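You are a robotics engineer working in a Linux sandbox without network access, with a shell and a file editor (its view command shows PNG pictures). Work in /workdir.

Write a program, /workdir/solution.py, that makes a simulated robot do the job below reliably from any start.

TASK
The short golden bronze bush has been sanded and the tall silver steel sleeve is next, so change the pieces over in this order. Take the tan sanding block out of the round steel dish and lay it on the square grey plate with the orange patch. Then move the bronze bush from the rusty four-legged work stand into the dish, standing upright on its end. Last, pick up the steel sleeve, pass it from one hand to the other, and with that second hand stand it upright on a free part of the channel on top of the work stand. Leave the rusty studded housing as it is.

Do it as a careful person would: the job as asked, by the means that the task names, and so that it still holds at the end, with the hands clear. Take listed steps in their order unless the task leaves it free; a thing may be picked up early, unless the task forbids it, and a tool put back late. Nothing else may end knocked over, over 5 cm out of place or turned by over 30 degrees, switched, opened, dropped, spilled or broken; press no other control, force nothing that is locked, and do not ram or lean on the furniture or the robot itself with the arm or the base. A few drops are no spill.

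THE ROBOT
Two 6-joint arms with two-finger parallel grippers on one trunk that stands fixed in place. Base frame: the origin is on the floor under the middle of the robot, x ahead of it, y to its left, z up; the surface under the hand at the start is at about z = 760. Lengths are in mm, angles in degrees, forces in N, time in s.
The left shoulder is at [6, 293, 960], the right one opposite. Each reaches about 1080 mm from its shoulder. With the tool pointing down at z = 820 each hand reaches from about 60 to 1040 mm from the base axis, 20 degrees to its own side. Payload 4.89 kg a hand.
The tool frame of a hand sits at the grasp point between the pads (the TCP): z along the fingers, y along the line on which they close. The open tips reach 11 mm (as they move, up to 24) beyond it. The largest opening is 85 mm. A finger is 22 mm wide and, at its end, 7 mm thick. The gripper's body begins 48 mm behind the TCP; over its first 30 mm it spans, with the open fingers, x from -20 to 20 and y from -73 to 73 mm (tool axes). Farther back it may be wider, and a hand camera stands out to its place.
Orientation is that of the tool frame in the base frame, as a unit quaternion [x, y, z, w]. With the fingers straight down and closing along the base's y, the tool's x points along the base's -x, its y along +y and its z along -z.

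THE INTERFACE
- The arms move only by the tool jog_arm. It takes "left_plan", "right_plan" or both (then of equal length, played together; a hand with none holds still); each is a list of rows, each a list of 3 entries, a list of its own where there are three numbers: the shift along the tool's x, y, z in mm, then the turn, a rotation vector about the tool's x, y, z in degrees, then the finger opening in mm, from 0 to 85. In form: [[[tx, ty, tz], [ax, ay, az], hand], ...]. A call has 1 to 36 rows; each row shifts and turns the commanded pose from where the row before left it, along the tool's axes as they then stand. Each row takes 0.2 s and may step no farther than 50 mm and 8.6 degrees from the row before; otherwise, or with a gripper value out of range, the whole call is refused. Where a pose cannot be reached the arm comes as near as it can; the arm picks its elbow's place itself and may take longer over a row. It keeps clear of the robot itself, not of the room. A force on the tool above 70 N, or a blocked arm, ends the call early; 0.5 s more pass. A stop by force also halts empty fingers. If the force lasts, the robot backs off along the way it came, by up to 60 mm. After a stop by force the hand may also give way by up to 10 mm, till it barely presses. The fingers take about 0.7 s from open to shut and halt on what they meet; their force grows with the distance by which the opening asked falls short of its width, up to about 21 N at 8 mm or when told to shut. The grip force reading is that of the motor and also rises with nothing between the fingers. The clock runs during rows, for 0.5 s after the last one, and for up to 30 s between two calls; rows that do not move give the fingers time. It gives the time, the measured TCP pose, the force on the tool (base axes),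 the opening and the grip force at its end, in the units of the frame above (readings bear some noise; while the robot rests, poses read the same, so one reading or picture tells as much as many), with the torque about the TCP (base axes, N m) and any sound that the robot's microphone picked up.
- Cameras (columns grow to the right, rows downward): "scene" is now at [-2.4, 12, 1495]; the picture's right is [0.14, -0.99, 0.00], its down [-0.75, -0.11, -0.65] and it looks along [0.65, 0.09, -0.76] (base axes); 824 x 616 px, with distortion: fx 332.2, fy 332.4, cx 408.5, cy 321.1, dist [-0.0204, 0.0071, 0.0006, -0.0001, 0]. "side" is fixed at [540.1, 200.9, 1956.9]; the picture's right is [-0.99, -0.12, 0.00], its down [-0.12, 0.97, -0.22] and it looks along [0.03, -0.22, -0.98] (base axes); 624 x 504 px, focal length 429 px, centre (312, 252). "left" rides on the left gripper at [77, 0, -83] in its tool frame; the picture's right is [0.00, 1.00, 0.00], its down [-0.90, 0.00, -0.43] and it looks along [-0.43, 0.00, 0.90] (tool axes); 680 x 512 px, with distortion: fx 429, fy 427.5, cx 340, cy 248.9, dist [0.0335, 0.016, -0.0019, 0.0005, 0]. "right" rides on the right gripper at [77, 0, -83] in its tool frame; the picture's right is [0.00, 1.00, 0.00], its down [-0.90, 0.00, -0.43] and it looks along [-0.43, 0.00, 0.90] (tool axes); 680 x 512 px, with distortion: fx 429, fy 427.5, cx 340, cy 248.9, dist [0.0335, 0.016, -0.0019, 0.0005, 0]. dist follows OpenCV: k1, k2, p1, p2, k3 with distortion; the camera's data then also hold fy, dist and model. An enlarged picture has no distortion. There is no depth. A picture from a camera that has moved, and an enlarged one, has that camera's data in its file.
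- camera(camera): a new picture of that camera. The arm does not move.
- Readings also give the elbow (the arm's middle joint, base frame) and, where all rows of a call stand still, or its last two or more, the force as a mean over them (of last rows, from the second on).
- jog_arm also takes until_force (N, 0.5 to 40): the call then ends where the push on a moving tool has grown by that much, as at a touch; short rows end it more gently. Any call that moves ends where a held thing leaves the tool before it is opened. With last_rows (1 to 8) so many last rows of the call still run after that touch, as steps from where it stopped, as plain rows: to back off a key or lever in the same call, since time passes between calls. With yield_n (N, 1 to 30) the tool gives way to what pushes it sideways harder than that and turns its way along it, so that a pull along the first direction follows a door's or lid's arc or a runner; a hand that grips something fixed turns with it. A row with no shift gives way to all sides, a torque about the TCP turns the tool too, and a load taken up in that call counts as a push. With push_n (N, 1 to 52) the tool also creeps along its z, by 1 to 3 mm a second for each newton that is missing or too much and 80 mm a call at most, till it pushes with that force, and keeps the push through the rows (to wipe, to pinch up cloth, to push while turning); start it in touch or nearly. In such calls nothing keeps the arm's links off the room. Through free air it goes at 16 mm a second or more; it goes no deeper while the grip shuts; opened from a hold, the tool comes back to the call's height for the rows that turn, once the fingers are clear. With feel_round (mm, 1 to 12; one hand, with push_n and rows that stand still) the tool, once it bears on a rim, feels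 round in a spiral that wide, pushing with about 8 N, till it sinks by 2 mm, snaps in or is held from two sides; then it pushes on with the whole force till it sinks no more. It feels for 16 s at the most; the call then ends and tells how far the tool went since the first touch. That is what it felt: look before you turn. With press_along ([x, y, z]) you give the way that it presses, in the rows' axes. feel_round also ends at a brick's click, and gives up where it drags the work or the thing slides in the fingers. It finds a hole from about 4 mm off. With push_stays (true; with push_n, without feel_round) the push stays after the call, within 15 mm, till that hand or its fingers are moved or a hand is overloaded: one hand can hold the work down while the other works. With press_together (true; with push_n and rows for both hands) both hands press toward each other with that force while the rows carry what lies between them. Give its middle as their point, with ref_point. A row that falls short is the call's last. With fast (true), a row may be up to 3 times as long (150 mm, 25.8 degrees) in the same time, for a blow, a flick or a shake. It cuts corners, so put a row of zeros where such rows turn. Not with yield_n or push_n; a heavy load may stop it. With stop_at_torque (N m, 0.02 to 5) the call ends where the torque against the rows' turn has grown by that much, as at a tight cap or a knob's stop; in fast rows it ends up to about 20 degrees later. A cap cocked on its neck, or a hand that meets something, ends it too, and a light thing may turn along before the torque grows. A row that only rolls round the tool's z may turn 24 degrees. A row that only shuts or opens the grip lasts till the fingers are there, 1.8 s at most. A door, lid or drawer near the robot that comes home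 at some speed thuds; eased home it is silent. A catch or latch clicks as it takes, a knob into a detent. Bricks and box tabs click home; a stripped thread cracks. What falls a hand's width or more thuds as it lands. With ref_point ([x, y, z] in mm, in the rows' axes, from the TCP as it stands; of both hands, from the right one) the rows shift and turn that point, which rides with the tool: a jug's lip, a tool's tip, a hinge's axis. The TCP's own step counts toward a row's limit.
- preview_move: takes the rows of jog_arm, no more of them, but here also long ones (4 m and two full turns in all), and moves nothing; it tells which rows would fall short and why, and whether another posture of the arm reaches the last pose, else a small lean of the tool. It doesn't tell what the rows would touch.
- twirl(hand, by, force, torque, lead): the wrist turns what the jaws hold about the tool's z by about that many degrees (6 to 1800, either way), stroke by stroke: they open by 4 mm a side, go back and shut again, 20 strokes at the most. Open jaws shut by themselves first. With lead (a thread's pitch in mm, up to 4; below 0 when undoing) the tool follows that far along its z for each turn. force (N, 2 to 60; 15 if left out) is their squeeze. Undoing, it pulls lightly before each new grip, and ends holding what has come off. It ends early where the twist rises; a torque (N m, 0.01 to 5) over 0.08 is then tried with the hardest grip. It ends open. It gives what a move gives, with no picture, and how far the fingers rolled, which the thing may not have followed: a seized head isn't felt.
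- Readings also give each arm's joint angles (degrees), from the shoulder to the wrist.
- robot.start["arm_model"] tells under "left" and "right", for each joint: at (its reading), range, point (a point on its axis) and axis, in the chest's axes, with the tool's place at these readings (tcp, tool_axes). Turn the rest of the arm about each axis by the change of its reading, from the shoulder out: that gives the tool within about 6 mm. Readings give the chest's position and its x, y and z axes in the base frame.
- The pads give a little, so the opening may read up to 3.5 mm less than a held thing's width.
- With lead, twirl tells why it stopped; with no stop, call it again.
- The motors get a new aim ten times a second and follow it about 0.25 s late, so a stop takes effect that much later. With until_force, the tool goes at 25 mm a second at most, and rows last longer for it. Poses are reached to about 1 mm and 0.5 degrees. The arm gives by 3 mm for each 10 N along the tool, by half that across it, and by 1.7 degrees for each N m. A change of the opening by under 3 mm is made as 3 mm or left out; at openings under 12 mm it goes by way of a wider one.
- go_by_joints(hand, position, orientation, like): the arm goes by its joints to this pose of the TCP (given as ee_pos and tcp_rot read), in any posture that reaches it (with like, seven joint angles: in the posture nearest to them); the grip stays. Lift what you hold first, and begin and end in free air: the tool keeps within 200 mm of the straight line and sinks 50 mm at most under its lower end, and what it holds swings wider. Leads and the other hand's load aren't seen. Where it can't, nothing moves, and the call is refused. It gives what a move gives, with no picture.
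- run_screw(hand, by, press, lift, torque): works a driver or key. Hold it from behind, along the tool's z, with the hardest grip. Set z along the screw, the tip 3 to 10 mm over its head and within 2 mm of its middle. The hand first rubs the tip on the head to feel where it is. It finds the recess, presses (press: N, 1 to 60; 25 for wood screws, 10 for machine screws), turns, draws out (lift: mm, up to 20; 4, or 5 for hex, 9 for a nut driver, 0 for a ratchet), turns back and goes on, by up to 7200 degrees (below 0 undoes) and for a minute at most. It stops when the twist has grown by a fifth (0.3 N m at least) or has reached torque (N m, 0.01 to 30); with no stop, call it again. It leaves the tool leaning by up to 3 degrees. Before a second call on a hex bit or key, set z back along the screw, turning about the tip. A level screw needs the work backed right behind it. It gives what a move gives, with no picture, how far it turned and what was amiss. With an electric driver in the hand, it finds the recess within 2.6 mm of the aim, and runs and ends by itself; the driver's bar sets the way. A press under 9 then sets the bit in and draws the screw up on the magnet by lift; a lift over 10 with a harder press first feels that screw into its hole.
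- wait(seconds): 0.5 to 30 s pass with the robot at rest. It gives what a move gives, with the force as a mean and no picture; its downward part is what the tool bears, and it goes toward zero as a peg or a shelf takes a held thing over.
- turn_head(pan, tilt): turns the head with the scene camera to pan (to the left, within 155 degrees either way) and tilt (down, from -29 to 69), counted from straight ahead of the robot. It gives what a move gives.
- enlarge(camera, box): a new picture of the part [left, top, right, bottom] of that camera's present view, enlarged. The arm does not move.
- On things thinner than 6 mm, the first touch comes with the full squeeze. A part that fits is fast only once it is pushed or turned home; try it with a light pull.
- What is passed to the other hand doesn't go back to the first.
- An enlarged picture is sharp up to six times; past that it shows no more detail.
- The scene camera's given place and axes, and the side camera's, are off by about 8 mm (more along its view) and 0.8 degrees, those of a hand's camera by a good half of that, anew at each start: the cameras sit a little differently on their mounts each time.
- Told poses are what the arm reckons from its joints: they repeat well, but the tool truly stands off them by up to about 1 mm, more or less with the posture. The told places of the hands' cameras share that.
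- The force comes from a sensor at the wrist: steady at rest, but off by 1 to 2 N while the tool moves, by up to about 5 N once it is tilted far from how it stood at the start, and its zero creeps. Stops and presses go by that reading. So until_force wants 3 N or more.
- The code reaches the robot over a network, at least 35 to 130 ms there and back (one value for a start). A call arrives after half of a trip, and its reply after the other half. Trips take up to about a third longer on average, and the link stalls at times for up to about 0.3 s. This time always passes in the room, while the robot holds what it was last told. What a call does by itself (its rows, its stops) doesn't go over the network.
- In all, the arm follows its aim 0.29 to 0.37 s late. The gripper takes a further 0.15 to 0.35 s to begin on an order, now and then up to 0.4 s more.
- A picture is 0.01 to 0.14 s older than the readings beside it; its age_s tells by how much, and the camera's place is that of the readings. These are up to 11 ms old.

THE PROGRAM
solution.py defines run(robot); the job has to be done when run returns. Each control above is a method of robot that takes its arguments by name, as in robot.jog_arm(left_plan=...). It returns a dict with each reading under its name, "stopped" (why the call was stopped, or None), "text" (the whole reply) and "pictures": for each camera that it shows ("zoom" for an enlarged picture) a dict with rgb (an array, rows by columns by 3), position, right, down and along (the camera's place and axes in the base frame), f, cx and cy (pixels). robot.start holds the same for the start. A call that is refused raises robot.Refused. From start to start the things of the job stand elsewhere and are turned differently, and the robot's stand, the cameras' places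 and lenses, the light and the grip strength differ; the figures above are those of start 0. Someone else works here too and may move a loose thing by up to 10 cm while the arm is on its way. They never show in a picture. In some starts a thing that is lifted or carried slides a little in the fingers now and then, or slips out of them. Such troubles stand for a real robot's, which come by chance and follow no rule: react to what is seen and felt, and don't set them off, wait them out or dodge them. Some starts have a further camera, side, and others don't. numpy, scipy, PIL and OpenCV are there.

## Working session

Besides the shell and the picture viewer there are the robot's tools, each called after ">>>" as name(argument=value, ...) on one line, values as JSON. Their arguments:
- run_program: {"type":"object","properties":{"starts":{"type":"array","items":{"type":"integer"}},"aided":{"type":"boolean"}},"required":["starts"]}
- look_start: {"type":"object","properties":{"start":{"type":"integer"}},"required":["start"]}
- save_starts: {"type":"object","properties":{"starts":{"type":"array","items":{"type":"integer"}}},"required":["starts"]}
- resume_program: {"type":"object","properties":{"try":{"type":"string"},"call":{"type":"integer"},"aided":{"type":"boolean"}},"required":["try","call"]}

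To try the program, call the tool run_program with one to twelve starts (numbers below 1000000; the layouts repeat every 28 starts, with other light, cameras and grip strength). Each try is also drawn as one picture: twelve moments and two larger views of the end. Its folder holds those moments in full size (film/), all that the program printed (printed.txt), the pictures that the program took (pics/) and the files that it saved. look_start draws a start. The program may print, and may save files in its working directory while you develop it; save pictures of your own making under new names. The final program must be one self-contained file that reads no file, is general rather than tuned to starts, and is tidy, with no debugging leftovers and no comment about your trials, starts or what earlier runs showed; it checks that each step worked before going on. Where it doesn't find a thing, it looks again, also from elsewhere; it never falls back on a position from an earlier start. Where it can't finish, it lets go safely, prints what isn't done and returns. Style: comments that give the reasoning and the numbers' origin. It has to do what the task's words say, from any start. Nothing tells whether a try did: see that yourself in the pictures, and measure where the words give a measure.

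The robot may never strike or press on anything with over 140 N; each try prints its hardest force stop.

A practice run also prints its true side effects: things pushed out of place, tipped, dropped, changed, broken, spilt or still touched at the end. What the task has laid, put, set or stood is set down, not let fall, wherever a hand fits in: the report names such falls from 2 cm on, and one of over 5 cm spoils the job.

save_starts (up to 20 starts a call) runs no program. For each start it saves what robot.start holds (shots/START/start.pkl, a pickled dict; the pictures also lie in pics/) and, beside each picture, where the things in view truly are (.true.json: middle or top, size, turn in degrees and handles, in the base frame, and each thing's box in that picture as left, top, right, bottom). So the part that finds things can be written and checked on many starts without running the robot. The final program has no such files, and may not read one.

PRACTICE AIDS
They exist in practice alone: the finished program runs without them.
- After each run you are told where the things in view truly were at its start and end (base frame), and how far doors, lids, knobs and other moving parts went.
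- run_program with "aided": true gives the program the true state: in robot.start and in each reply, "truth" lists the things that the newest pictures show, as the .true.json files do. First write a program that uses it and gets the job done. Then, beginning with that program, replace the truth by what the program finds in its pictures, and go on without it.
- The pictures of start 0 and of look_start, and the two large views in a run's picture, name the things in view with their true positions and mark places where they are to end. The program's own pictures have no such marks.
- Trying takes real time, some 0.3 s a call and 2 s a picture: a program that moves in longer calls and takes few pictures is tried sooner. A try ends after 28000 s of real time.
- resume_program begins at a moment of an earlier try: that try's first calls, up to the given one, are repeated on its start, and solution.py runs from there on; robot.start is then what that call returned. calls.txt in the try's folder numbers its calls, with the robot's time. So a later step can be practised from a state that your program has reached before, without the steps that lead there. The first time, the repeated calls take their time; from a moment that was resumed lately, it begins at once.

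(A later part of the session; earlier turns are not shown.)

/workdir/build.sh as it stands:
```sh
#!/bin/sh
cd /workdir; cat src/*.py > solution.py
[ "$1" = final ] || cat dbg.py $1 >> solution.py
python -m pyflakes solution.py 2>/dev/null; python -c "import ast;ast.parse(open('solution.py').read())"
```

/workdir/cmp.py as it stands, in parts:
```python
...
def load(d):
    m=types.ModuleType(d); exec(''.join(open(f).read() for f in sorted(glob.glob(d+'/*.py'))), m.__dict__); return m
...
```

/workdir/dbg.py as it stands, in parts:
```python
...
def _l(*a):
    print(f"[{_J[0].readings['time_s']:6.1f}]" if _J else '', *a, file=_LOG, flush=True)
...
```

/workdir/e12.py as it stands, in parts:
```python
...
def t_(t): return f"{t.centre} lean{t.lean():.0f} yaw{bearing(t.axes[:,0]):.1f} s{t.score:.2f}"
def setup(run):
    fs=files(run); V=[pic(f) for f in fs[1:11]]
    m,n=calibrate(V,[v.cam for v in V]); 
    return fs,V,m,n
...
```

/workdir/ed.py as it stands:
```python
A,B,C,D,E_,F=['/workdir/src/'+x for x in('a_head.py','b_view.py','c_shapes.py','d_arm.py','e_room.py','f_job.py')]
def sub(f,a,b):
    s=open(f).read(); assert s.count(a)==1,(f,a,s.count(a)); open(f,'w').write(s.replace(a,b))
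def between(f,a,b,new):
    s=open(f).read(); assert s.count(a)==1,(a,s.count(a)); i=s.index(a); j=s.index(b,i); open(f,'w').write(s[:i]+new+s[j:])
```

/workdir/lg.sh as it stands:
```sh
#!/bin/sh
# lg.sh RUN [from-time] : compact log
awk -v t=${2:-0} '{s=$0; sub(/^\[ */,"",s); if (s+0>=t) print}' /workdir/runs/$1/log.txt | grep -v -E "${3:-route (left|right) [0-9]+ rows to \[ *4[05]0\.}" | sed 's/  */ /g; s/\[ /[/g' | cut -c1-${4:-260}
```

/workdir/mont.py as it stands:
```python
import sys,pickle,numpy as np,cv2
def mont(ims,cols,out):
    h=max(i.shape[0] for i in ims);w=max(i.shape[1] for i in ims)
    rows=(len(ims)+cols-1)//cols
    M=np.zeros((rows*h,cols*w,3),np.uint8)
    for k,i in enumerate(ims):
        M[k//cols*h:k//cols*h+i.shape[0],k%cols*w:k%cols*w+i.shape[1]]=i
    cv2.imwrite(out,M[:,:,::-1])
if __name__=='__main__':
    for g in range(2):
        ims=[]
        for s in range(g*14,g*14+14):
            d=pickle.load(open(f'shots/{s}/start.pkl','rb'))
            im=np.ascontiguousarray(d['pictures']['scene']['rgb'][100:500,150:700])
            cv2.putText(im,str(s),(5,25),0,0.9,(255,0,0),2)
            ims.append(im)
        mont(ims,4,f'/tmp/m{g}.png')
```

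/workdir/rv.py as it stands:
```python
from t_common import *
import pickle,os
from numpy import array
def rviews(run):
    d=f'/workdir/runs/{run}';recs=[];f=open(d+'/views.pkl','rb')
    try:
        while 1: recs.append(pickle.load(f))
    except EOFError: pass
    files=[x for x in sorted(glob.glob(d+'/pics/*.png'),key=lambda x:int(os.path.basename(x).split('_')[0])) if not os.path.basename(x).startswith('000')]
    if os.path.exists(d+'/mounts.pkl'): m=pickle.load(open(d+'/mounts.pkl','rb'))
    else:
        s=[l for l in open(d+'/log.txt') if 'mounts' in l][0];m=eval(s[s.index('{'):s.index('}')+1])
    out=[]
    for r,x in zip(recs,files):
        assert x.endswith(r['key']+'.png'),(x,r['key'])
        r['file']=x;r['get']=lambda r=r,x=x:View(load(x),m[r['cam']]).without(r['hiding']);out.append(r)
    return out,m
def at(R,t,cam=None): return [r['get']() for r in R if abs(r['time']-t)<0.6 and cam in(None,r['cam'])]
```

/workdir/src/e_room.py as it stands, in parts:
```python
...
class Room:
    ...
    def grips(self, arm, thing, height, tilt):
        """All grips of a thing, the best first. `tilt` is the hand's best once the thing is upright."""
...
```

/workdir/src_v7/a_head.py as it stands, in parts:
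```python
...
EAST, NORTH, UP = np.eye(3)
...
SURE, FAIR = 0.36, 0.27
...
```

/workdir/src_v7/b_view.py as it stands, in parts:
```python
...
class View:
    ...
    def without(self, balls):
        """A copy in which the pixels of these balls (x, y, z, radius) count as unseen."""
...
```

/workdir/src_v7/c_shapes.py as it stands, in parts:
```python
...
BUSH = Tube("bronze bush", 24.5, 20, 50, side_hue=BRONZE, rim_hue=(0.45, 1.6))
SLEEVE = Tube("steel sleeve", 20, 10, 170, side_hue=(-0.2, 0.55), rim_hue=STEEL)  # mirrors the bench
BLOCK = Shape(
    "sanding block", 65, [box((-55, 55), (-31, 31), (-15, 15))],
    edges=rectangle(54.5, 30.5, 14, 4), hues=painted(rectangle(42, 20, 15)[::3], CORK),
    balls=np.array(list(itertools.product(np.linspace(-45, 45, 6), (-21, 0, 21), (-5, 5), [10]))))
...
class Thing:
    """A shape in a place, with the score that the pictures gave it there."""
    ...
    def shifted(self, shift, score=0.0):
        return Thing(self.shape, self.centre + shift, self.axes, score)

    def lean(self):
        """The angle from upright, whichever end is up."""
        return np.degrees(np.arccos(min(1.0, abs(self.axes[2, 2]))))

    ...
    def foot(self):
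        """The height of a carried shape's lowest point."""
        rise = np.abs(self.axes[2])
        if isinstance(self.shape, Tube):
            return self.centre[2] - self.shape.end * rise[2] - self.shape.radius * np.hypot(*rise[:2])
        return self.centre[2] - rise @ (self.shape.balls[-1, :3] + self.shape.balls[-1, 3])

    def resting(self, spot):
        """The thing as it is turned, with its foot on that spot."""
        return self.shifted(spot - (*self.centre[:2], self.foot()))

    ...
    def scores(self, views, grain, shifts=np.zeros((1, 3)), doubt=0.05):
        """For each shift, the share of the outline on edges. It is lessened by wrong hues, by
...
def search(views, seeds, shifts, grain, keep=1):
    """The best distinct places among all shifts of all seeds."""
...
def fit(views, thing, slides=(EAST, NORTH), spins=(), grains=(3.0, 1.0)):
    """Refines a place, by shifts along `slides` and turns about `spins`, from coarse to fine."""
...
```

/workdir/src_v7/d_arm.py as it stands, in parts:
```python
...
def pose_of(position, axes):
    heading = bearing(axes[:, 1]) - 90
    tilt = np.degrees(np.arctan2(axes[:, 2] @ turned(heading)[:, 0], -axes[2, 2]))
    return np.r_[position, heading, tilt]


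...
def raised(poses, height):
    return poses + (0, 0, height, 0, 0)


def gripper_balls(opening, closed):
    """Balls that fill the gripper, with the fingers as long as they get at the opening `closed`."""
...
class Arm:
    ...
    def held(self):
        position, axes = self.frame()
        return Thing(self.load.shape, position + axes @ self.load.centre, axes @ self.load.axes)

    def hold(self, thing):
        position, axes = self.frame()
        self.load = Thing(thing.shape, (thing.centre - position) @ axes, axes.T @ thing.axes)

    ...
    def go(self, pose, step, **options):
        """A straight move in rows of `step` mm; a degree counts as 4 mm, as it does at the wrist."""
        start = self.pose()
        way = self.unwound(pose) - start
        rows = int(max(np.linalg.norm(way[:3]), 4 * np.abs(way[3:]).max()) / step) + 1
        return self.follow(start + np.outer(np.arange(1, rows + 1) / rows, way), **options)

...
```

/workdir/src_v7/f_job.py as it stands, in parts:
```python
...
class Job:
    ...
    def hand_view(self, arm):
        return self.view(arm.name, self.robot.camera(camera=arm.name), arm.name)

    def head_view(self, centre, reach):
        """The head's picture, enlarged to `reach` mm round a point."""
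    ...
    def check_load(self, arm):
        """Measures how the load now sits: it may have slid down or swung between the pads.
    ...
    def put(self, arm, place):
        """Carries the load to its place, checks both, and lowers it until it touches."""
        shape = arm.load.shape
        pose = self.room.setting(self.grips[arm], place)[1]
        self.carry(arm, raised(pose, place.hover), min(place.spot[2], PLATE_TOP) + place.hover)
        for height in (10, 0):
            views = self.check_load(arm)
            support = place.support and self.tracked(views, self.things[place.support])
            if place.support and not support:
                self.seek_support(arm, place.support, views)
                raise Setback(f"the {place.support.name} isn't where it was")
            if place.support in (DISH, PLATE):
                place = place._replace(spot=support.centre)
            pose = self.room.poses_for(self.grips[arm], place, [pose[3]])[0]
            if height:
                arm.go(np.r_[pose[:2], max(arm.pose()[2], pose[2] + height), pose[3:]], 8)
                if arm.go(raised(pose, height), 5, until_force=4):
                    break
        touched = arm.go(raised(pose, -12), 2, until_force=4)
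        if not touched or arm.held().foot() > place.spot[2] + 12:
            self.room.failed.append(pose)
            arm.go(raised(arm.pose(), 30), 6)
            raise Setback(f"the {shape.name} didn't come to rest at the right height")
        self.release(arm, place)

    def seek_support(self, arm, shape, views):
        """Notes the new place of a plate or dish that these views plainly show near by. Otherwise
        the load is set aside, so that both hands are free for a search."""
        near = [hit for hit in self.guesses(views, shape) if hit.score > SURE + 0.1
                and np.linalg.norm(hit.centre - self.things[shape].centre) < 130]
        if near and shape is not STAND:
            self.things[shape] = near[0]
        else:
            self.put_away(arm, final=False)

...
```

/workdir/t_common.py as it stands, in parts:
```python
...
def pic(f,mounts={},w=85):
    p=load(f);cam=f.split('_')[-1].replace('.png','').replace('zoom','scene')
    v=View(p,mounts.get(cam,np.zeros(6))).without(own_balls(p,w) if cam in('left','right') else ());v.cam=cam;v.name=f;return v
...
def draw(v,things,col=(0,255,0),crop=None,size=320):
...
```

View /workdir/o.png

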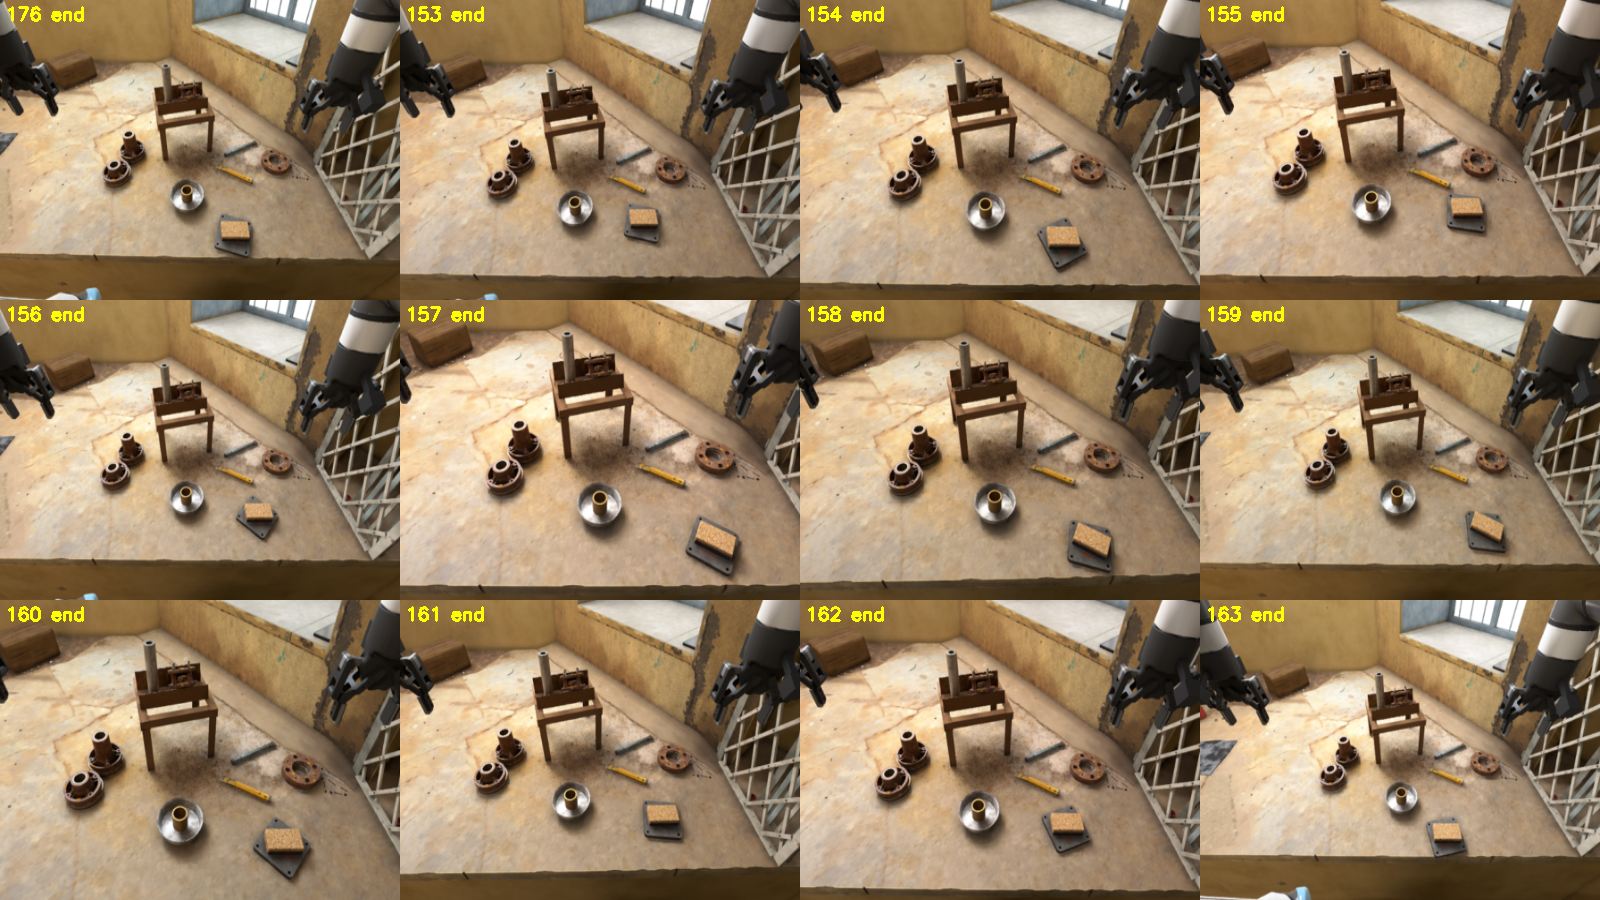

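View /workdir/o2.png

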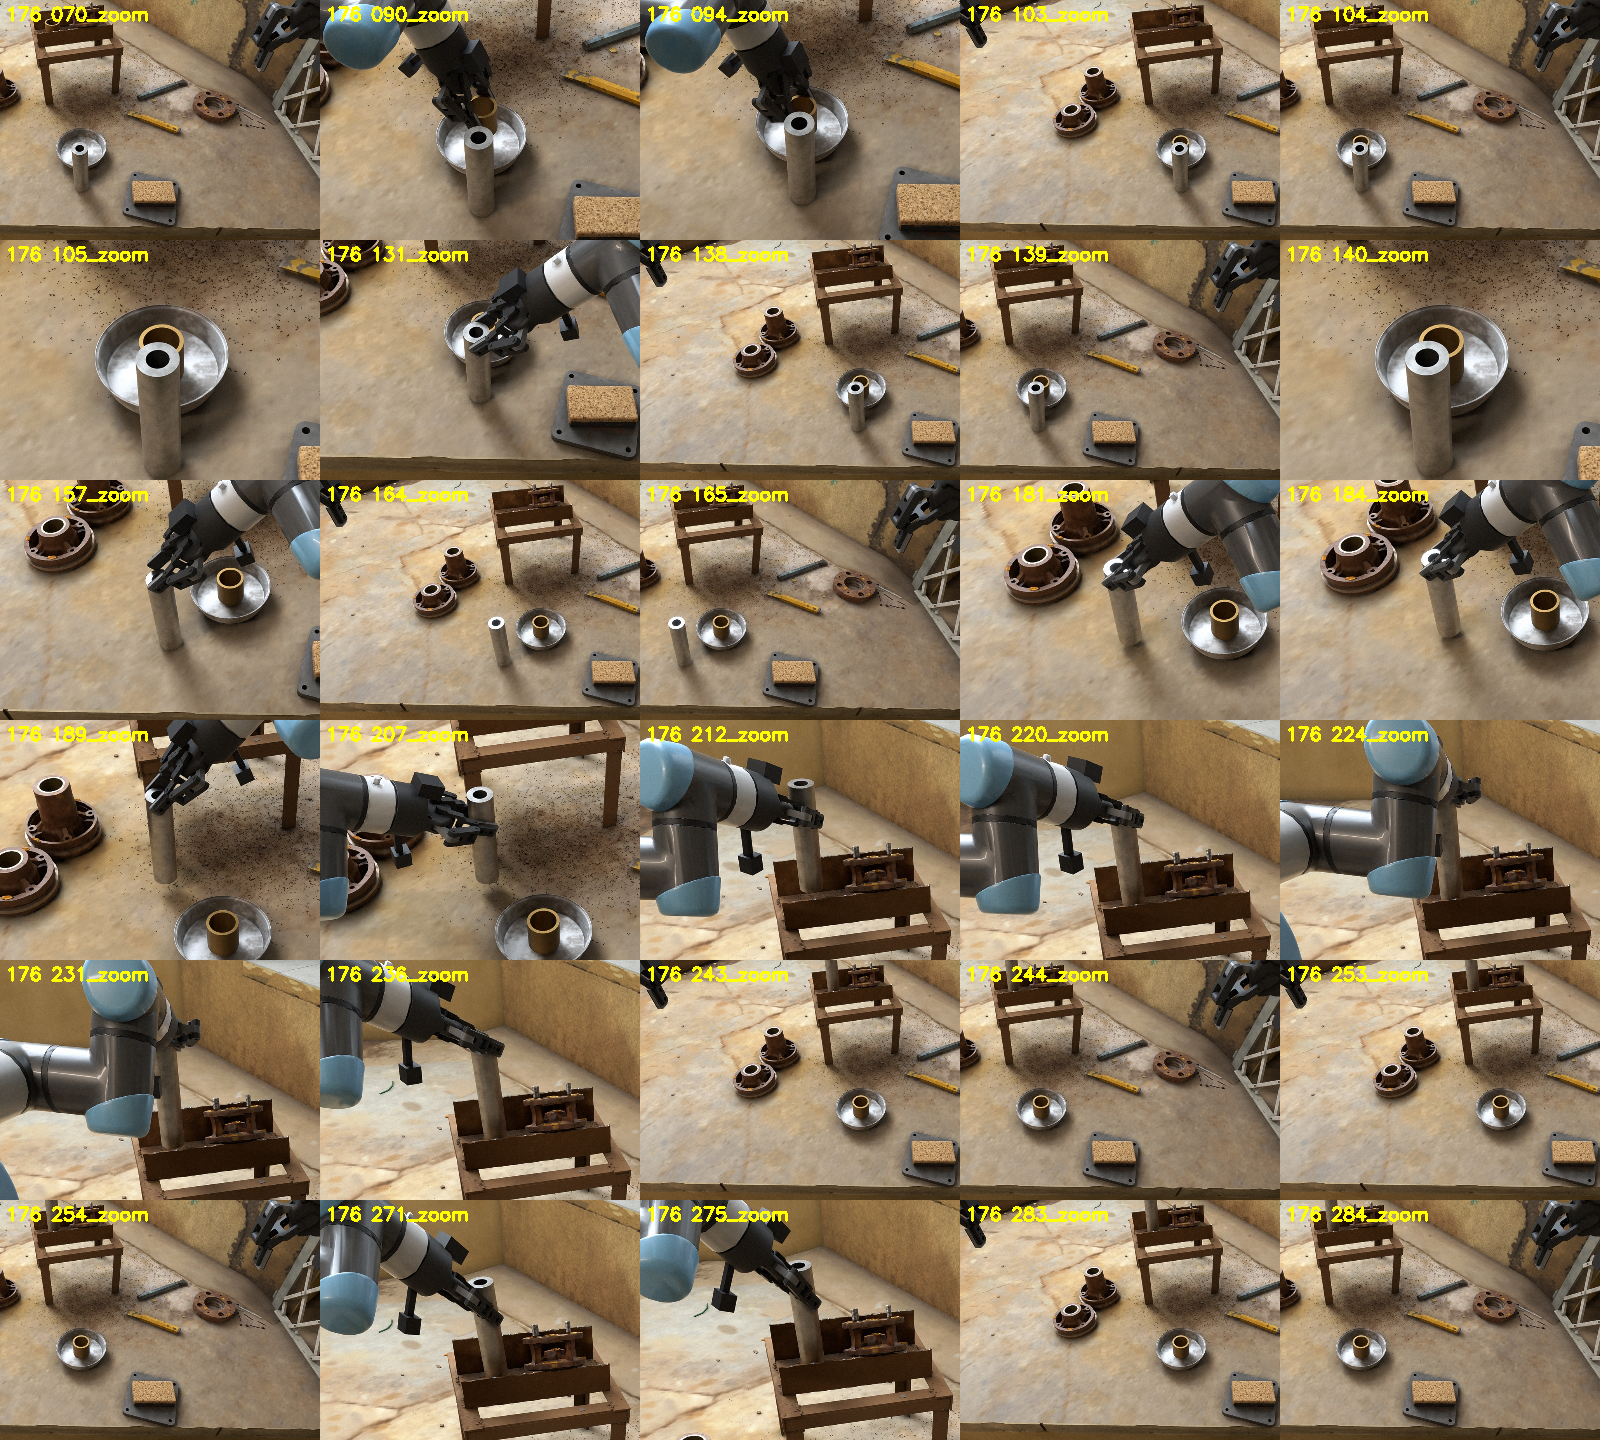

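```bash
cd /workdir && cat > e16.py <<'EOF'
from e12 import *
fs,V,m,n=setup('035_start176')
def name(n): return [f for f in fs if os.path.basename(f).startswith(f'{n:03d}')][0]
def frame(f):
    p=load(f); A=np.array([p['right'],p['down'],p['along']]).T
    C=np.array([[0,1,0],[-.9027,0,-.4303],[-.4303,0,.9027]]).T
    R=A@C.T; return p['position']-R@[77,0,-83],R
ims=[]
for z in (207,212,220,224,231,236,271,275):
    fl=name(z-1); t,R=frame(fl); W=[pic(fl,m,w=40),pic(name(z),m)]
    B=gripper_balls(40,40); W[1]=W[1].without(np.c_[t+B[:,:3]@R.T,B[:,3]])
    seeds=[Thing(SLEEVE,t+8*R[:,2],Rotation.from_rotvec(a*R[:,1],degrees=True).as_matrix()) for a in range(-12,13,4)]
    shifts=np.array([on*np.cross(R[:,1],UP)-d*UP for on in range(-12,13,3) for d in range(0,100,3)])
    s=fit(W,search(W,seeds,shifts,3)[0],R.T[[0,2]],[R[:,1]])
    print(z,'tcp',pose_of(t,R),t_(s),f'foot over floor {s.foot()-965:.1f}  top over tcp {s.centre[2]+85-t[2]:.1f}')
    if 212<=z<=236: ims+=[draw(v,[s],crop=(s.centre+40*UP,130),size=320) for v in W]
mont(ims,4,'o.png')
EOF
python e16.py; sed -n 185,222p runs/035_start176/calls.txt | tr '\n' ';'
```

```text
207 tcp [707.6 156.  912.3 -59.8  59.8] [711.  150.2 873.6] lean2 yaw0.0 s0.53 foot over floor -177.0  top over tcp 46.3
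212 tcp [ 926.3  164.1 1127.3  -29.8   62. ] [ 933.6  159.9 1089.1] lean0 yaw-0.0 s0.66 foot over floor 39.0  top over tcp 46.9
220 tcp [ 926.2  163.4 1137.5  -29.8   61.8] [ 931.4  160.4 1051.9] lean3 yaw0.0 s0.52 foot over floor 1.1  top over tcp -0.6
224 tcp [ 931.7  159.9 1153.3    0.2   59. ] [ 934.3  159.9 1076.8] lean3 yaw0.0 s0.60 foot over floor 25.9  top over tcp 8.5
231 tcp [ 932.6  160.1 1166.2    0.    58.4] [ 936.8  160.1 1081.1] lean2 yaw-0.0 s0.68 foot over floor 30.5  top over tcp -0.0
236 tcp [ 932.3  160.2 1147.3  -50.2   58.2] [ 934.8  157.1 1052.3] lean3 yaw0.0 s0.51 foot over floor 1.5  top over tcp -10.0
271 tcp [ 929.6  163.8 1100.8  -49.8   44.8] [ 935.6  156.6 1059.6] lean5 yaw0.1 s0.48 foot over floor 8.3  top over tcp 43.8
275 tcp [ 928.8  164.5 1102.   -49.8   40.4] [ 933.4  159.1 1059.1] lean3 yaw0.0 s0.51 foot over floor 8.1  top over tcp 42.1
185 333.8 s jog_arm;186 335.8 s jog_arm;187 339.4 s wait;188 339.4 s camera;189 339.5 s enlarge;190 341.3 s jog_arm;191 343.5 s jog_arm;192 343.6 s camera;193 343.7 s enlarge;194 345.1 s jog_arm;195 346.9 s jog_arm;196 348.2 s jog_arm;197 350.2 s jog_arm;198 353.8 s wait;199 353.8 s camera;200 353.9 s enlarge;201 355.7 s jog_arm;202 359.0 s jog_arm;203 359.1 s camera;204 359.2 s enlarge;205 360.7 s jog_arm;206 362.2 s jog_arm;207 365.8 s wait;208 371.0 s jog_arm;209 374.8 s jog_arm;210 376.7 s jog_arm;211 376.8 s enlarge;212 376.9 s enlarge;213 397.4 s jog_arm;214 397.5 s camera;215 399.5 s jog_arm;216 399.6 s camera;217 402.4 s jog_arm;218 402.5 s camera;219 406.6 s jog_arm;220 406.6 s enlarge;221 406.7 s enlarge;222 412.3 s jog_arm;
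```

```bash
cd /workdir && python - <<'EOF'
import glob,os,cv2,numpy as np
from mont import mont
def zs(s,k='zoom'): return sorted(glob.glob(f'runs/035_start{s}/pics/*{k}.png'),key=lambda x:int(os.path.basename(x).split('_')[0]))
def tile(f,s,size=(400,300)):
    im=cv2.resize(cv2.imread(f),size)[:,:,::-1].copy(); cv2.putText(im,f'{s} {os.path.basename(f)[:-4]}',(5,20),0,0.6,(255,255,0),2); return im
ims=[]
for s in (155,159,163):
    z=zs(s); print(s,[os.path.basename(f)[:3] for f in z]); ims+=[tile(f,s,(266,200)) for f in z[4:16]]
mont(ims,6,'o2.png')
EOF
```

```text
155 ['005', '006', '034', '037', '038', '056', '061', '069', '070', '094', '095', '105', '106', '125', '129', '137', '138', '155', '162', '163', '179', '197', '203', '207', '214', '215']
159 ['005', '006', '034', '037', '038', '056', '061', '069', '070', '093', '094', '104', '105', '123', '128', '136', '137', '154', '171', '177', '181', '188', '189']
163 ['005', '006', '044', '046', '047', '066', '070', '077', '078', '097', '101', '109', '110', '127', '145', '154', '155', '164', '165', '183', '187', '194', '195']
```

View /workdir/o2.png

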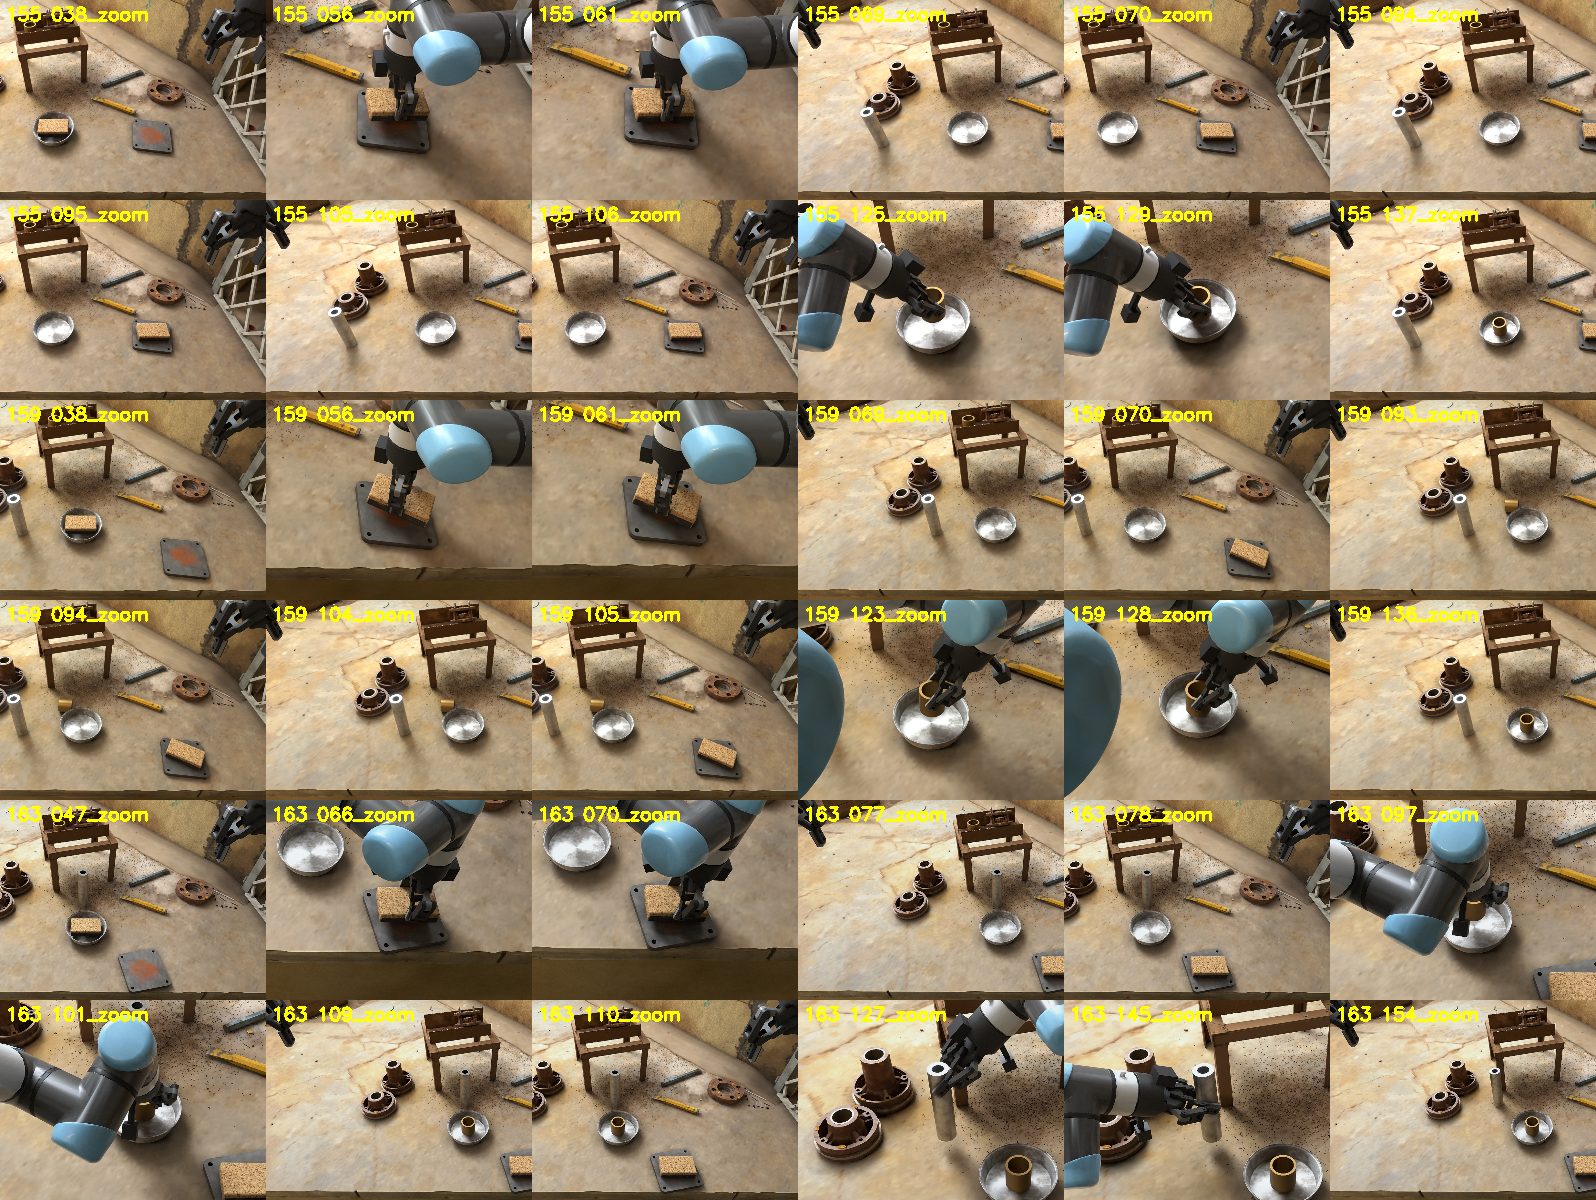

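```bash
cd /workdir && rm -rf src_v8 && cp -r src src_v8 && python - <<'EOF'
from ed import *
sub(F,'''        touched = arm.go(raised(pose, -12), 2, until_force=4)
        if not touched or arm.held().foot() > place.spot[2] + 12:
''','''        touched, highest = arm.go(raised(pose, -12), 2, until_force=4), place.spot[2] + 12
        if arm.held().foot() > highest:  # an early touch is in order if the load has slid down meanwhile
            self.check_load(arm)
        if not touched or arm.held().foot() > highest:
''')
EOF
cat > inj_slide.py <<'EOF'

# ---- practice only: the program believes that the load sits 20 mm higher than it does
_cl, _pt = Job.check_load, Job.put
def _pt2(self, arm, place):
    self._arm_it = arm.load.shape is not BLOCK
    return _pt(self, arm, place)
def _cl2(self, arm):
    views = _cl(self, arm)
    if getattr(self, '_arm_it', False):
        self._arm_it = False
        arm.hold(arm.held().shifted(20 * UP)); self.grips[arm] = self.grips[arm]._replace(load=arm.load)
        _l('INJECT slide'); print('INJECT slide', arm.load.shape.name)
    return views
Job.check_load, Job.put = _cl2, _pt2
EOF
./build.sh inj_slide.py
```

```text
(no output)
```

>>> run_program(starts=[1,9])

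```text
start 1: the program ran to its end; ended at 254 s after 146 calls; force stops 0; side effects: none; picture: runs/036_start1/film.png
truly, at the start (base frame, mm): sanding block middle [580.0, 100.0, 793.0], turned -90.0 degrees; motor base plate middle [556.0, -262.0, 767.0], turned -80.0 degrees; bronze bush middle [933.0, 207.0, 990.0], turned -90.0 degrees; nut dish top [580.0, 100.0, 774.0], turned -90.0 degrees; shaft sleeve middle [471.0, 292.0, 845.0], turned 112.0 degrees
truly, at the end (base frame, mm): sanding block middle [557.0, -259.0, 789.0], turned -90.0 degrees; motor base plate middle [556.0, -262.0, 767.0], turned -80.0 degrees; bronze bush middle [582.0, 101.0, 799.0], turned -89.0 degrees; nut dish top [582.0, 100.0, 774.0], turned -90.0 degrees; shaft sleeve middle [932.0, 211.0, 1050.0], turned 154.0 degrees; lattice gate middle [576.0, -586.0, 1183.0], turned to 0.0 degrees (shut 32.0, open -35.0); slatted gate leaf middle [464.0, -641.0, 1186.0], turned to 0.0 degrees (shut 0.0, open 170.0)
truly, parts that move: lattice gate turns from 32 (shut) to -35 (open) degrees: 0 at the start, 0 to 0 on the way, 0 at the end; slatted gate leaf turns from 0 (shut) to 170 (open) degrees: 0 at the start, 0 to 0 on the way, 0 at the end
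INJECT slide bronze bush
INJECT slide steel sleeve
Trying again: the steel sleeve didn't come to rest at the right height.
INJECT slide steel sleeve
Done: the block is on the plate, the bush in the dish and the sleeve on the channel.

start 9: the program ran to its end; ended at 307 s after 166 calls; force stops 0; side effects: none; picture: runs/036_start9/film.png
truly, at the start (base frame, mm): sanding block middle [580.0, 50.0, 793.0], turned -90.0 degrees; motor base plate middle [415.0, -198.0, 767.0], turned -164.0 degrees; bronze bush middle [933.0, 157.0, 990.0], turned -90.0 degrees; nut dish top [580.0, 50.0, 774.0], turned -90.0 degrees; shaft sleeve middle [745.0, 210.0, 845.0], turned -139.0 degrees
truly, at the end (base frame, mm): sanding block middle [415.0, -200.0, 789.0], turned -100.0 degrees; motor base plate middle [415.0, -198.0, 767.0], turned -164.0 degrees; bronze bush middle [581.0, 50.0, 799.0], turned -89.0 degrees; nut dish top [580.0, 50.0, 774.0], turned -90.0 degrees; shaft sleeve middle [931.0, 161.0, 1050.0], turned -24.0 degrees; lattice gate middle [577.0, -636.0, 1183.0], turned to 0.0 degrees (shut 32.0, open -35.0); slatted gate leaf middle [464.0, -691.0, 1186.0], turned to 0.0 degrees (shut 0.0, open 170.0)
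truly, parts that move: lattice gate turns from 32 (shut) to -35 (open) degrees: 0 at the start, 0 to 0 on the way, 0 at the end; slatted gate leaf turns from 0 (shut) to 170 (open) degrees: 0 at the start, 0 to 0 on the way, 0 at the end
INJECT slide bronze bush
INJECT slide steel sleeve
Trying again: the steel sleeve didn't come to rest at the right height.
INJECT slide steel sleeve
Trying again: the steel sleeve didn't come to rest at the right height.
INJECT slide steel sleeve
Done: the block is on the plate, the bush in the dish and the sleeve on the channel.
```

```bash
cd /workdir && for s in 1 9; do ./lg.sh 036_start$s 100 | grep -A8 "INJECT slide" | cut -c1-170; echo ==; done; ./build.sh final; md5sum solution.py; awk 'length>110' solution.py | wc -l; grep -c -E "INJECT|pickle|truth|open\(" solution.py
```

```text
[138.4] INJECT slide
[138.4] tracked 2v OK dish[581.6 100.8 774. ] lean0 yaw0 s0.67 d[2.5 1.9 0. ] vis1.7 far0.67@3 
[140.1] jog left 1 [579.2 101. 862.7 -10.4 19.5] w48.4 F[0. 0.4 -2.2] 
[142.9] jog left 11 [578.5 101.5 821.6 -9.8 19.3] w48.4 F[0.2 0.2 -1.3] stopped in row 11 (left hand): the force on the tool changed 
[144.1] jog left 16 [578.6 101.6 821.6 -9.8 19.5] w48.4 F[0.2 0.5 -1.9] stopped in row 3 (left hand): the force on the tool changed 
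[144.1] check_load bush[582.5 100.9 796.3] lean1 yaw-10 s0.00 in tool [4.7 -0. 25.1] s0.59 
[146.1] jog left 2 [578. 101.5 821.8 -9.8 19.5] w75.1 F[0.3 0. 0.4] 
[148.0] jog left 6 [570.1 102.5 845.3 -9.8 19.5] w75.1 F[0.6 0.4 -0.2] 
[149.9] jog left 6 [541.6 108.2 925.6 -9.8 19.6] w75.1 F[0.2 0.4 -0.2] 
--
[220.2] INJECT slide
[220.2] tracked 2v OK stand[950.7 143.4 965. ] lean0 yaw17 s0.45 d[0.4 1.4 0. ] vis1.9 far0.44@2 
[223.8] jog left 11 [925.1 213.1 1104.8 -29.9 39.3] w39.3 F[0.1 0.8 -10.9] 
[226.2] jog left 9 [926. 213.5 1072.5 -29.9 39.4] w39.3 F[0.8 1. -7.7] stopped in row 9 (left hand): the force on the tool changed 
[227.4] jog left 17 [925.8 213.4 1072.5 -30. 39.2] w39.3 F[1. 1.7 -7. ] stopped in row 3 (left hand): the force on the tool changed 
[227.4] check_load sleeve[931.1 210.3 1070.3] lean0 yaw-30 s0.00 in tool [-3.4 0. 5.6] s0.16 
[230.0] jog left 6 [926.3 213.4 1102.9 -29.9 39.2] w39.3 F[-0.1 0.4 -11.8] 
[230.0] SETBACK the steel sleeve didn't come to rest at the right height
[233.5] check_load sleeve[925.2 214.1 1082.2] lean0 yaw-30 s0.00 in tool [14.1 0. 15.1] s0.40 
--
[237.8] INJECT slide
[237.8] tracked 2v OK stand[951.7 142.1 965. ] lean0 yaw15 s0.52 d[1.4 0.1 0. ] vis2.0 far0.51@1 
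[239.4] jog left 1 [932.6 209.7 1110.5 -59.7 39.4] w39.3 F[0.5 0.9 -11. ] 
[242.0] jog left 10 [932.7 210. 1072.7 -60.3 39.4] w39.3 F[0.3 0.6 -8.1] stopped in row 10 (left hand): the force on the tool changed 
[243.2] jog left 18 [932.1 210. 1072.8 -60.2 39.5] w39.3 F[1. 0.2 -8.2] stopped in row 3 (left hand): the force on the tool changed 
[243.2] check_load sleeve[931.2 211.3 1052.2] lean0 yaw-60 s0.00 in tool [14.3 -0.2 14.9] s0.39 
[246.3] jog left 2 [933. 209.6 1072.1 -60.2 39.3] w85.0 F[-0.2 0.7 0.2] 
[248.0] jog left 5 [924.5 223.2 1091.3 -60.2 39.3] w85.0 F[0.3 0.9 0. ] 
[249.9] jog left 6 [898. 269.7 1157.4 -60.2 39.3] w85.0 F[0.1 0.3 0. ] 
==
[143.4] INJECT slide
[143.4] tracked 2v OK dish[579.9 50.2 774. ] lean0 yaw0 s0.79 d[0.3 0.3 0. ] vis1.6 far0.79@0 
[145.0] jog left 1 [576.2 50.7 864.2 -10.1 25.2] w48.4 F[0.3 -0.7 -2.3] 
[148.0] jog left 12 [576.9 50.5 817. -10.1 25.2] w48.4 F[0.4 -0.6 -0.7] stopped in row 12 (left hand): the force on the tool changed 
[149.2] jog left 16 [576.4 50.6 817. -10. 25.4] w48.4 F[-0.1 -0.7 -2. ] stopped in row 3 (left hand): the force on the tool changed 
[149.2] check_load bush[580.4 49.9 798.8] lean0 yaw-10 s0.00 in tool [4.1 0. 18.2] s0.62 
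[151.3] jog left 2 [576.8 50.6 817.2 -10. 24.9] w63.3 F[0. -0.4 0.6] 
[153.0] jog left 5 [565.9 53.2 839.5 -10. 24.9] w63.3 F[0. -0.5 -0.1] 
[155.0] jog left 6 [530.6 58.5 916.8 -10.1 25. ] w63.3 F[0.2 -0.4 -0.2] 
--
[218.5] INJECT slide
[218.5] tracked 2v OK stand[949.8 92.7 965. ] lean0 yaw15 s0.47 d[-1. 1.8 0. ] vis2.0 far0.47@2 
[220.3] jog left 1 [923.5 164.9 1102.4 -29.9 59.7] w40.0 F[0.1 -0.3 -10.4] 
[222.9] jog left 10 [923.5 164.3 1063.5 -30.5 60.3] w40.0 F[1.9 0.3 -4.2] stopped in row 10 (left hand): the force on the tool changed 
[224.1] jog left 17 [923.4 164.3 1063.4 -30.5 60.3] w40.0 F[1.4 -0.4 -3.6] stopped in row 3 (left hand): the force on the tool changed 
[224.1] check_load sleeve[932.3 159.2 1064.6] lean0 yaw-31 s0.00 in tool [-6.1 0.1 8.3] s0.43 
[227.5] jog left 6 [923.6 164.1 1094. -30.3 60.2] w40.0 F[0. -0.1 -10.7] 
[227.5] SETBACK the steel sleeve didn't come to rest at the right height
[231.1] check_load sleeve[932.4 159.1 1081.4] lean0 yaw-30 s0.00 in tool [5.9 0.1 15.1] s0.65 
--
[236.0] INJECT slide
[236.0] tracked 2v OK stand[951.4 90.9 965. ] lean0 yaw15 s0.56 d[0.6 0. 0. ] vis1.6 far0.57@1 
[237.7] jog left 1 [922.7 161.5 1101.9 -9.5 60.1] w40.0 F[-0.5 -0.3 -10.6] 
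[240.4] jog left 10 [922.4 161.9 1063.2 -10.1 60.5] w40.0 F[1.1 -0.4 -6. ] stopped in row 10 (left hand): the force on the tool changed 
[241.7] jog left 17 [922. 161.9 1063.3 -10. 60.6] w40.0 F[1.7 -0.1 -3.9] stopped in row 4 (left hand): the force on the tool changed 
[241.7] check_load sleeve[932. 160.5 1070.7] lean0 yaw-10 s0.00 in tool [-11.4 0.3 5.2] s0.32 
[244.2] jog left 6 [921.9 161.2 1093.3 -10.1 60.3] w40.0 F[-0.2 -0.8 -11.6] 
[244.2] SETBACK the steel sleeve didn't come to rest at the right height
[247.8] check_load sleeve[933.3 159.5 1080.3] lean0 yaw-10 s0.00 in tool [5.5 0.3 16.5] s0.63 
--
[252.6] INJECT slide
[252.6] tracked 2v OK stand[951.5 90.4 965. ] lean0 yaw15 s0.47 d[0.7 -0.5 0. ] vis2.0 far0.47@1 
[254.3] jog left 1 [925. 167.5 1102.8 -49.9 60.4] w40.0 F[0.7 0.6 -9.5] 
[257.1] jog left 11 [924.6 168.3 1063.5 -50.4 60.1] w40.0 F[0.4 1. -6. ] stopped in row 11 (left hand): the force on the tool changed 
[258.4] jog left 17 [924.5 168.3 1063.5 -50.3 60.2] w40.0 F[0.9 1.4 -4.4] stopped in row 3 (left hand): the force on the tool changed 
[258.4] check_load sleeve[931.1 160.7 1050.9] lean0 yaw-50 s0.00 in tool [5.9 0.2 15. ] s0.50 
[261.1] jog left 2 [924.6 167.5 1063.6 -50.5 60.1] w85.0 F[0.6 0.6 2.2] 
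[263.1] jog left 6 [910.6 184.6 1075.8 -50.4 60.1] w85.0 F[0.6 0.3 1.8] 
[265.0] jog left 6 [863.1 242.2 1118.1 -50.2 60.3] w85.0 F[0.7 -0.1 1.3] 
==
99dbac71bc00702dd86eb19ee4279915  solution.py
0
0
```

```bash
cd /workdir && cat rv.py | sed -n 12,30p; cat > e17.py <<'EOF'
from rv import *
import re
for run in ('036_start1','036_start9'):
    R=rviews(run); lines=open(f'runs/{run}/log.txt').read().splitlines()
    def at(t): return [v for v in R if abs(v.time-t)<0.06][-2:]
    for k,l in enumerate(lines):
        m=re.match(r'\[ *([\d.]+)\] check_load (\w+)\[([^\]]*)\] lean(\d+) yaw(-?\d+)',l)
        if not m or m[2]=='block': continue
        t=float(m[1]); c=np.array(m[3].split(),float); sh=BUSH if m[2]=='bush' else SLEEVE
        W=at(t); floor=774 if sh is BUSH else 965
        if len(W)<2 or c[2]-sh.end<floor-5: continue
        rests='force on the tool' in lines[k-1]
        if rests:
            low=Thing(sh,(*c[:2],floor+sh.end),np.eye(3))
            print(run,t,m[2],'RESTING: low %.2f'%low.scores(W,3.0)[0],'believed +14/20/40:',[round(float(low.shifted(d*UP).scores(W,3.0)[0]),2) for d in (14,20,40)])
        else:
            h=Thing(sh,c,np.eye(3))
            print(run,t,m[2],'hanging: true %.2f'%h.scores(W,3.0)[0],'lower -14/20/40:',[round(float(h.shifted(-d*UP).scores(W,3.0)[0]),2) for d in (14,20,40)])
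EOF
python e17.py
```

```text
        s=[l for l in open(d+'/log.txt') if 'mounts' in l][0];m=eval(s[s.index('{'):s.index('}')+1])
    out=[]
    for r,x in zip(recs,files):
        assert x.endswith(r['key']+'.png'),(x,r['key'])
        r['file']=x;r['get']=lambda r=r,x=x:View(load(x),m[r['cam']]).without(r['hiding']);out.append(r)
    return out,m
def at(R,t,cam=None): return [r['get']() for r in R if abs(r['time']-t)<0.6 and cam in(None,r['cam'])]Traceback (most recent call last):
  File "/workdir/e17.py", line 10, in <module>
    W=at(t); floor=774 if sh is BUSH else 965
  File "/workdir/e17.py", line 5, in at
    def at(t): return [v for v in R if abs(v.time-t)<0.06][-2:]
                                           ^^^^^^
AttributeError: 'list' object has no attribute 'time'
```

```bash
cd /workdir && sed -i "s/R=rviews(run);/R=rviews(run)[0];/; s/return \[v for v in R if abs(v.time-t)<0.06\]\[-2:\]/return [r['get']() for r in R if abs(r['time']-t)<0.3][-2:]/" e17.py && python e17.py
```

```text
036_start1 138.4 bush hanging: true 0.65 lower -14/20/40: [0.04, 0.06, 0.02]
036_start1 144.1 bush RESTING: low 0.47 believed +14/20/40: [0.05, 0.13, -0.05]
036_start1 220.2 sleeve hanging: true 0.04 lower -14/20/40: [0.08, 0.06, 0.03]
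036_start1 227.4 sleeve RESTING: low 0.21 believed +14/20/40: [0.16, 0.16, 0.09]
036_start1 233.5 sleeve hanging: true 0.40 lower -14/20/40: [0.34, 0.33, 0.21]
036_start1 237.8 sleeve hanging: true 0.54 lower -14/20/40: [0.38, 0.3, 0.26]
036_start1 243.2 sleeve RESTING: low 0.32 believed +14/20/40: [0.28, 0.21, 0.18]
036_start9 143.4 bush hanging: true 0.68 lower -14/20/40: [0.07, 0.08, 0.01]
036_start9 149.2 bush RESTING: low 0.59 believed +14/20/40: [0.16, 0.14, 0.03]
036_start9 218.5 sleeve hanging: true 0.62 lower -14/20/40: [0.46, 0.44, 0.4]
036_start9 224.1 sleeve RESTING: low 0.49 believed +14/20/40: [0.43, 0.39, 0.22]
036_start9 231.1 sleeve hanging: true 0.66 lower -14/20/40: [0.4, 0.39, 0.34]
036_start9 236.0 sleeve hanging: true 0.62 lower -14/20/40: [0.37, 0.38, 0.4]
036_start9 241.7 sleeve RESTING: low 0.36 believed +14/20/40: [0.33, 0.31, 0.16]
036_start9 247.8 sleeve hanging: true 0.62 lower -14/20/40: [0.36, 0.36, 0.37]
036_start9 252.6 sleeve hanging: true 0.64 lower -14/20/40: [0.41, 0.41, 0.32]
036_start9 258.4 sleeve RESTING: low 0.48 believed +14/20/40: [0.38, 0.3, 0.21]
```

```bash
cd /workdir && grep -F "[ 220.2] check_load" runs/036_start1/log.txt; python - <<'EOF'
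from ed import *
sub(F,'''        touched, highest = arm.go(raised(pose, -12), 2, until_force=4), place.spot[2] + 12
        if arm.held().foot() > highest:  # an early touch is in order if the load has slid down meanwhile
            self.check_load(arm)
        if not touched or arm.held().foot() > highest:
''','''        if not arm.go(raised(pose, -12), 2, until_force=4) or not self.rests(arm, place.spot[2]):
''')
sub(F,'''    def seek_support(self, arm, shape, views):
''','''    def rests(self, arm, level):
        """Whether a load that has touched something has its foot at that level. A touch that comes
        early is in order if the pictures show that the load has slid down to there meanwhile."""
        held = arm.held()
        if held.foot() < level + 12:
            return True
        views = [self.hand_view(arm), self.head_view(held.centre, 190)]
        slid = held.resting(np.r_[held.centre[:2], level])
        return slid.scores(views, 3.0)[0] > max(held.scores(views, 3.0)[0], FAIR / 2)

    def seek_support(self, arm, shape, views):
''')
EOF
./build.sh inj_slide.py
```

```text
[ 220.2] check_load sleeve[ 932.7  211.9 1083.8] lean20 yaw150 s0.00 in tool [13.8  0.  15.8] s0.45 
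```

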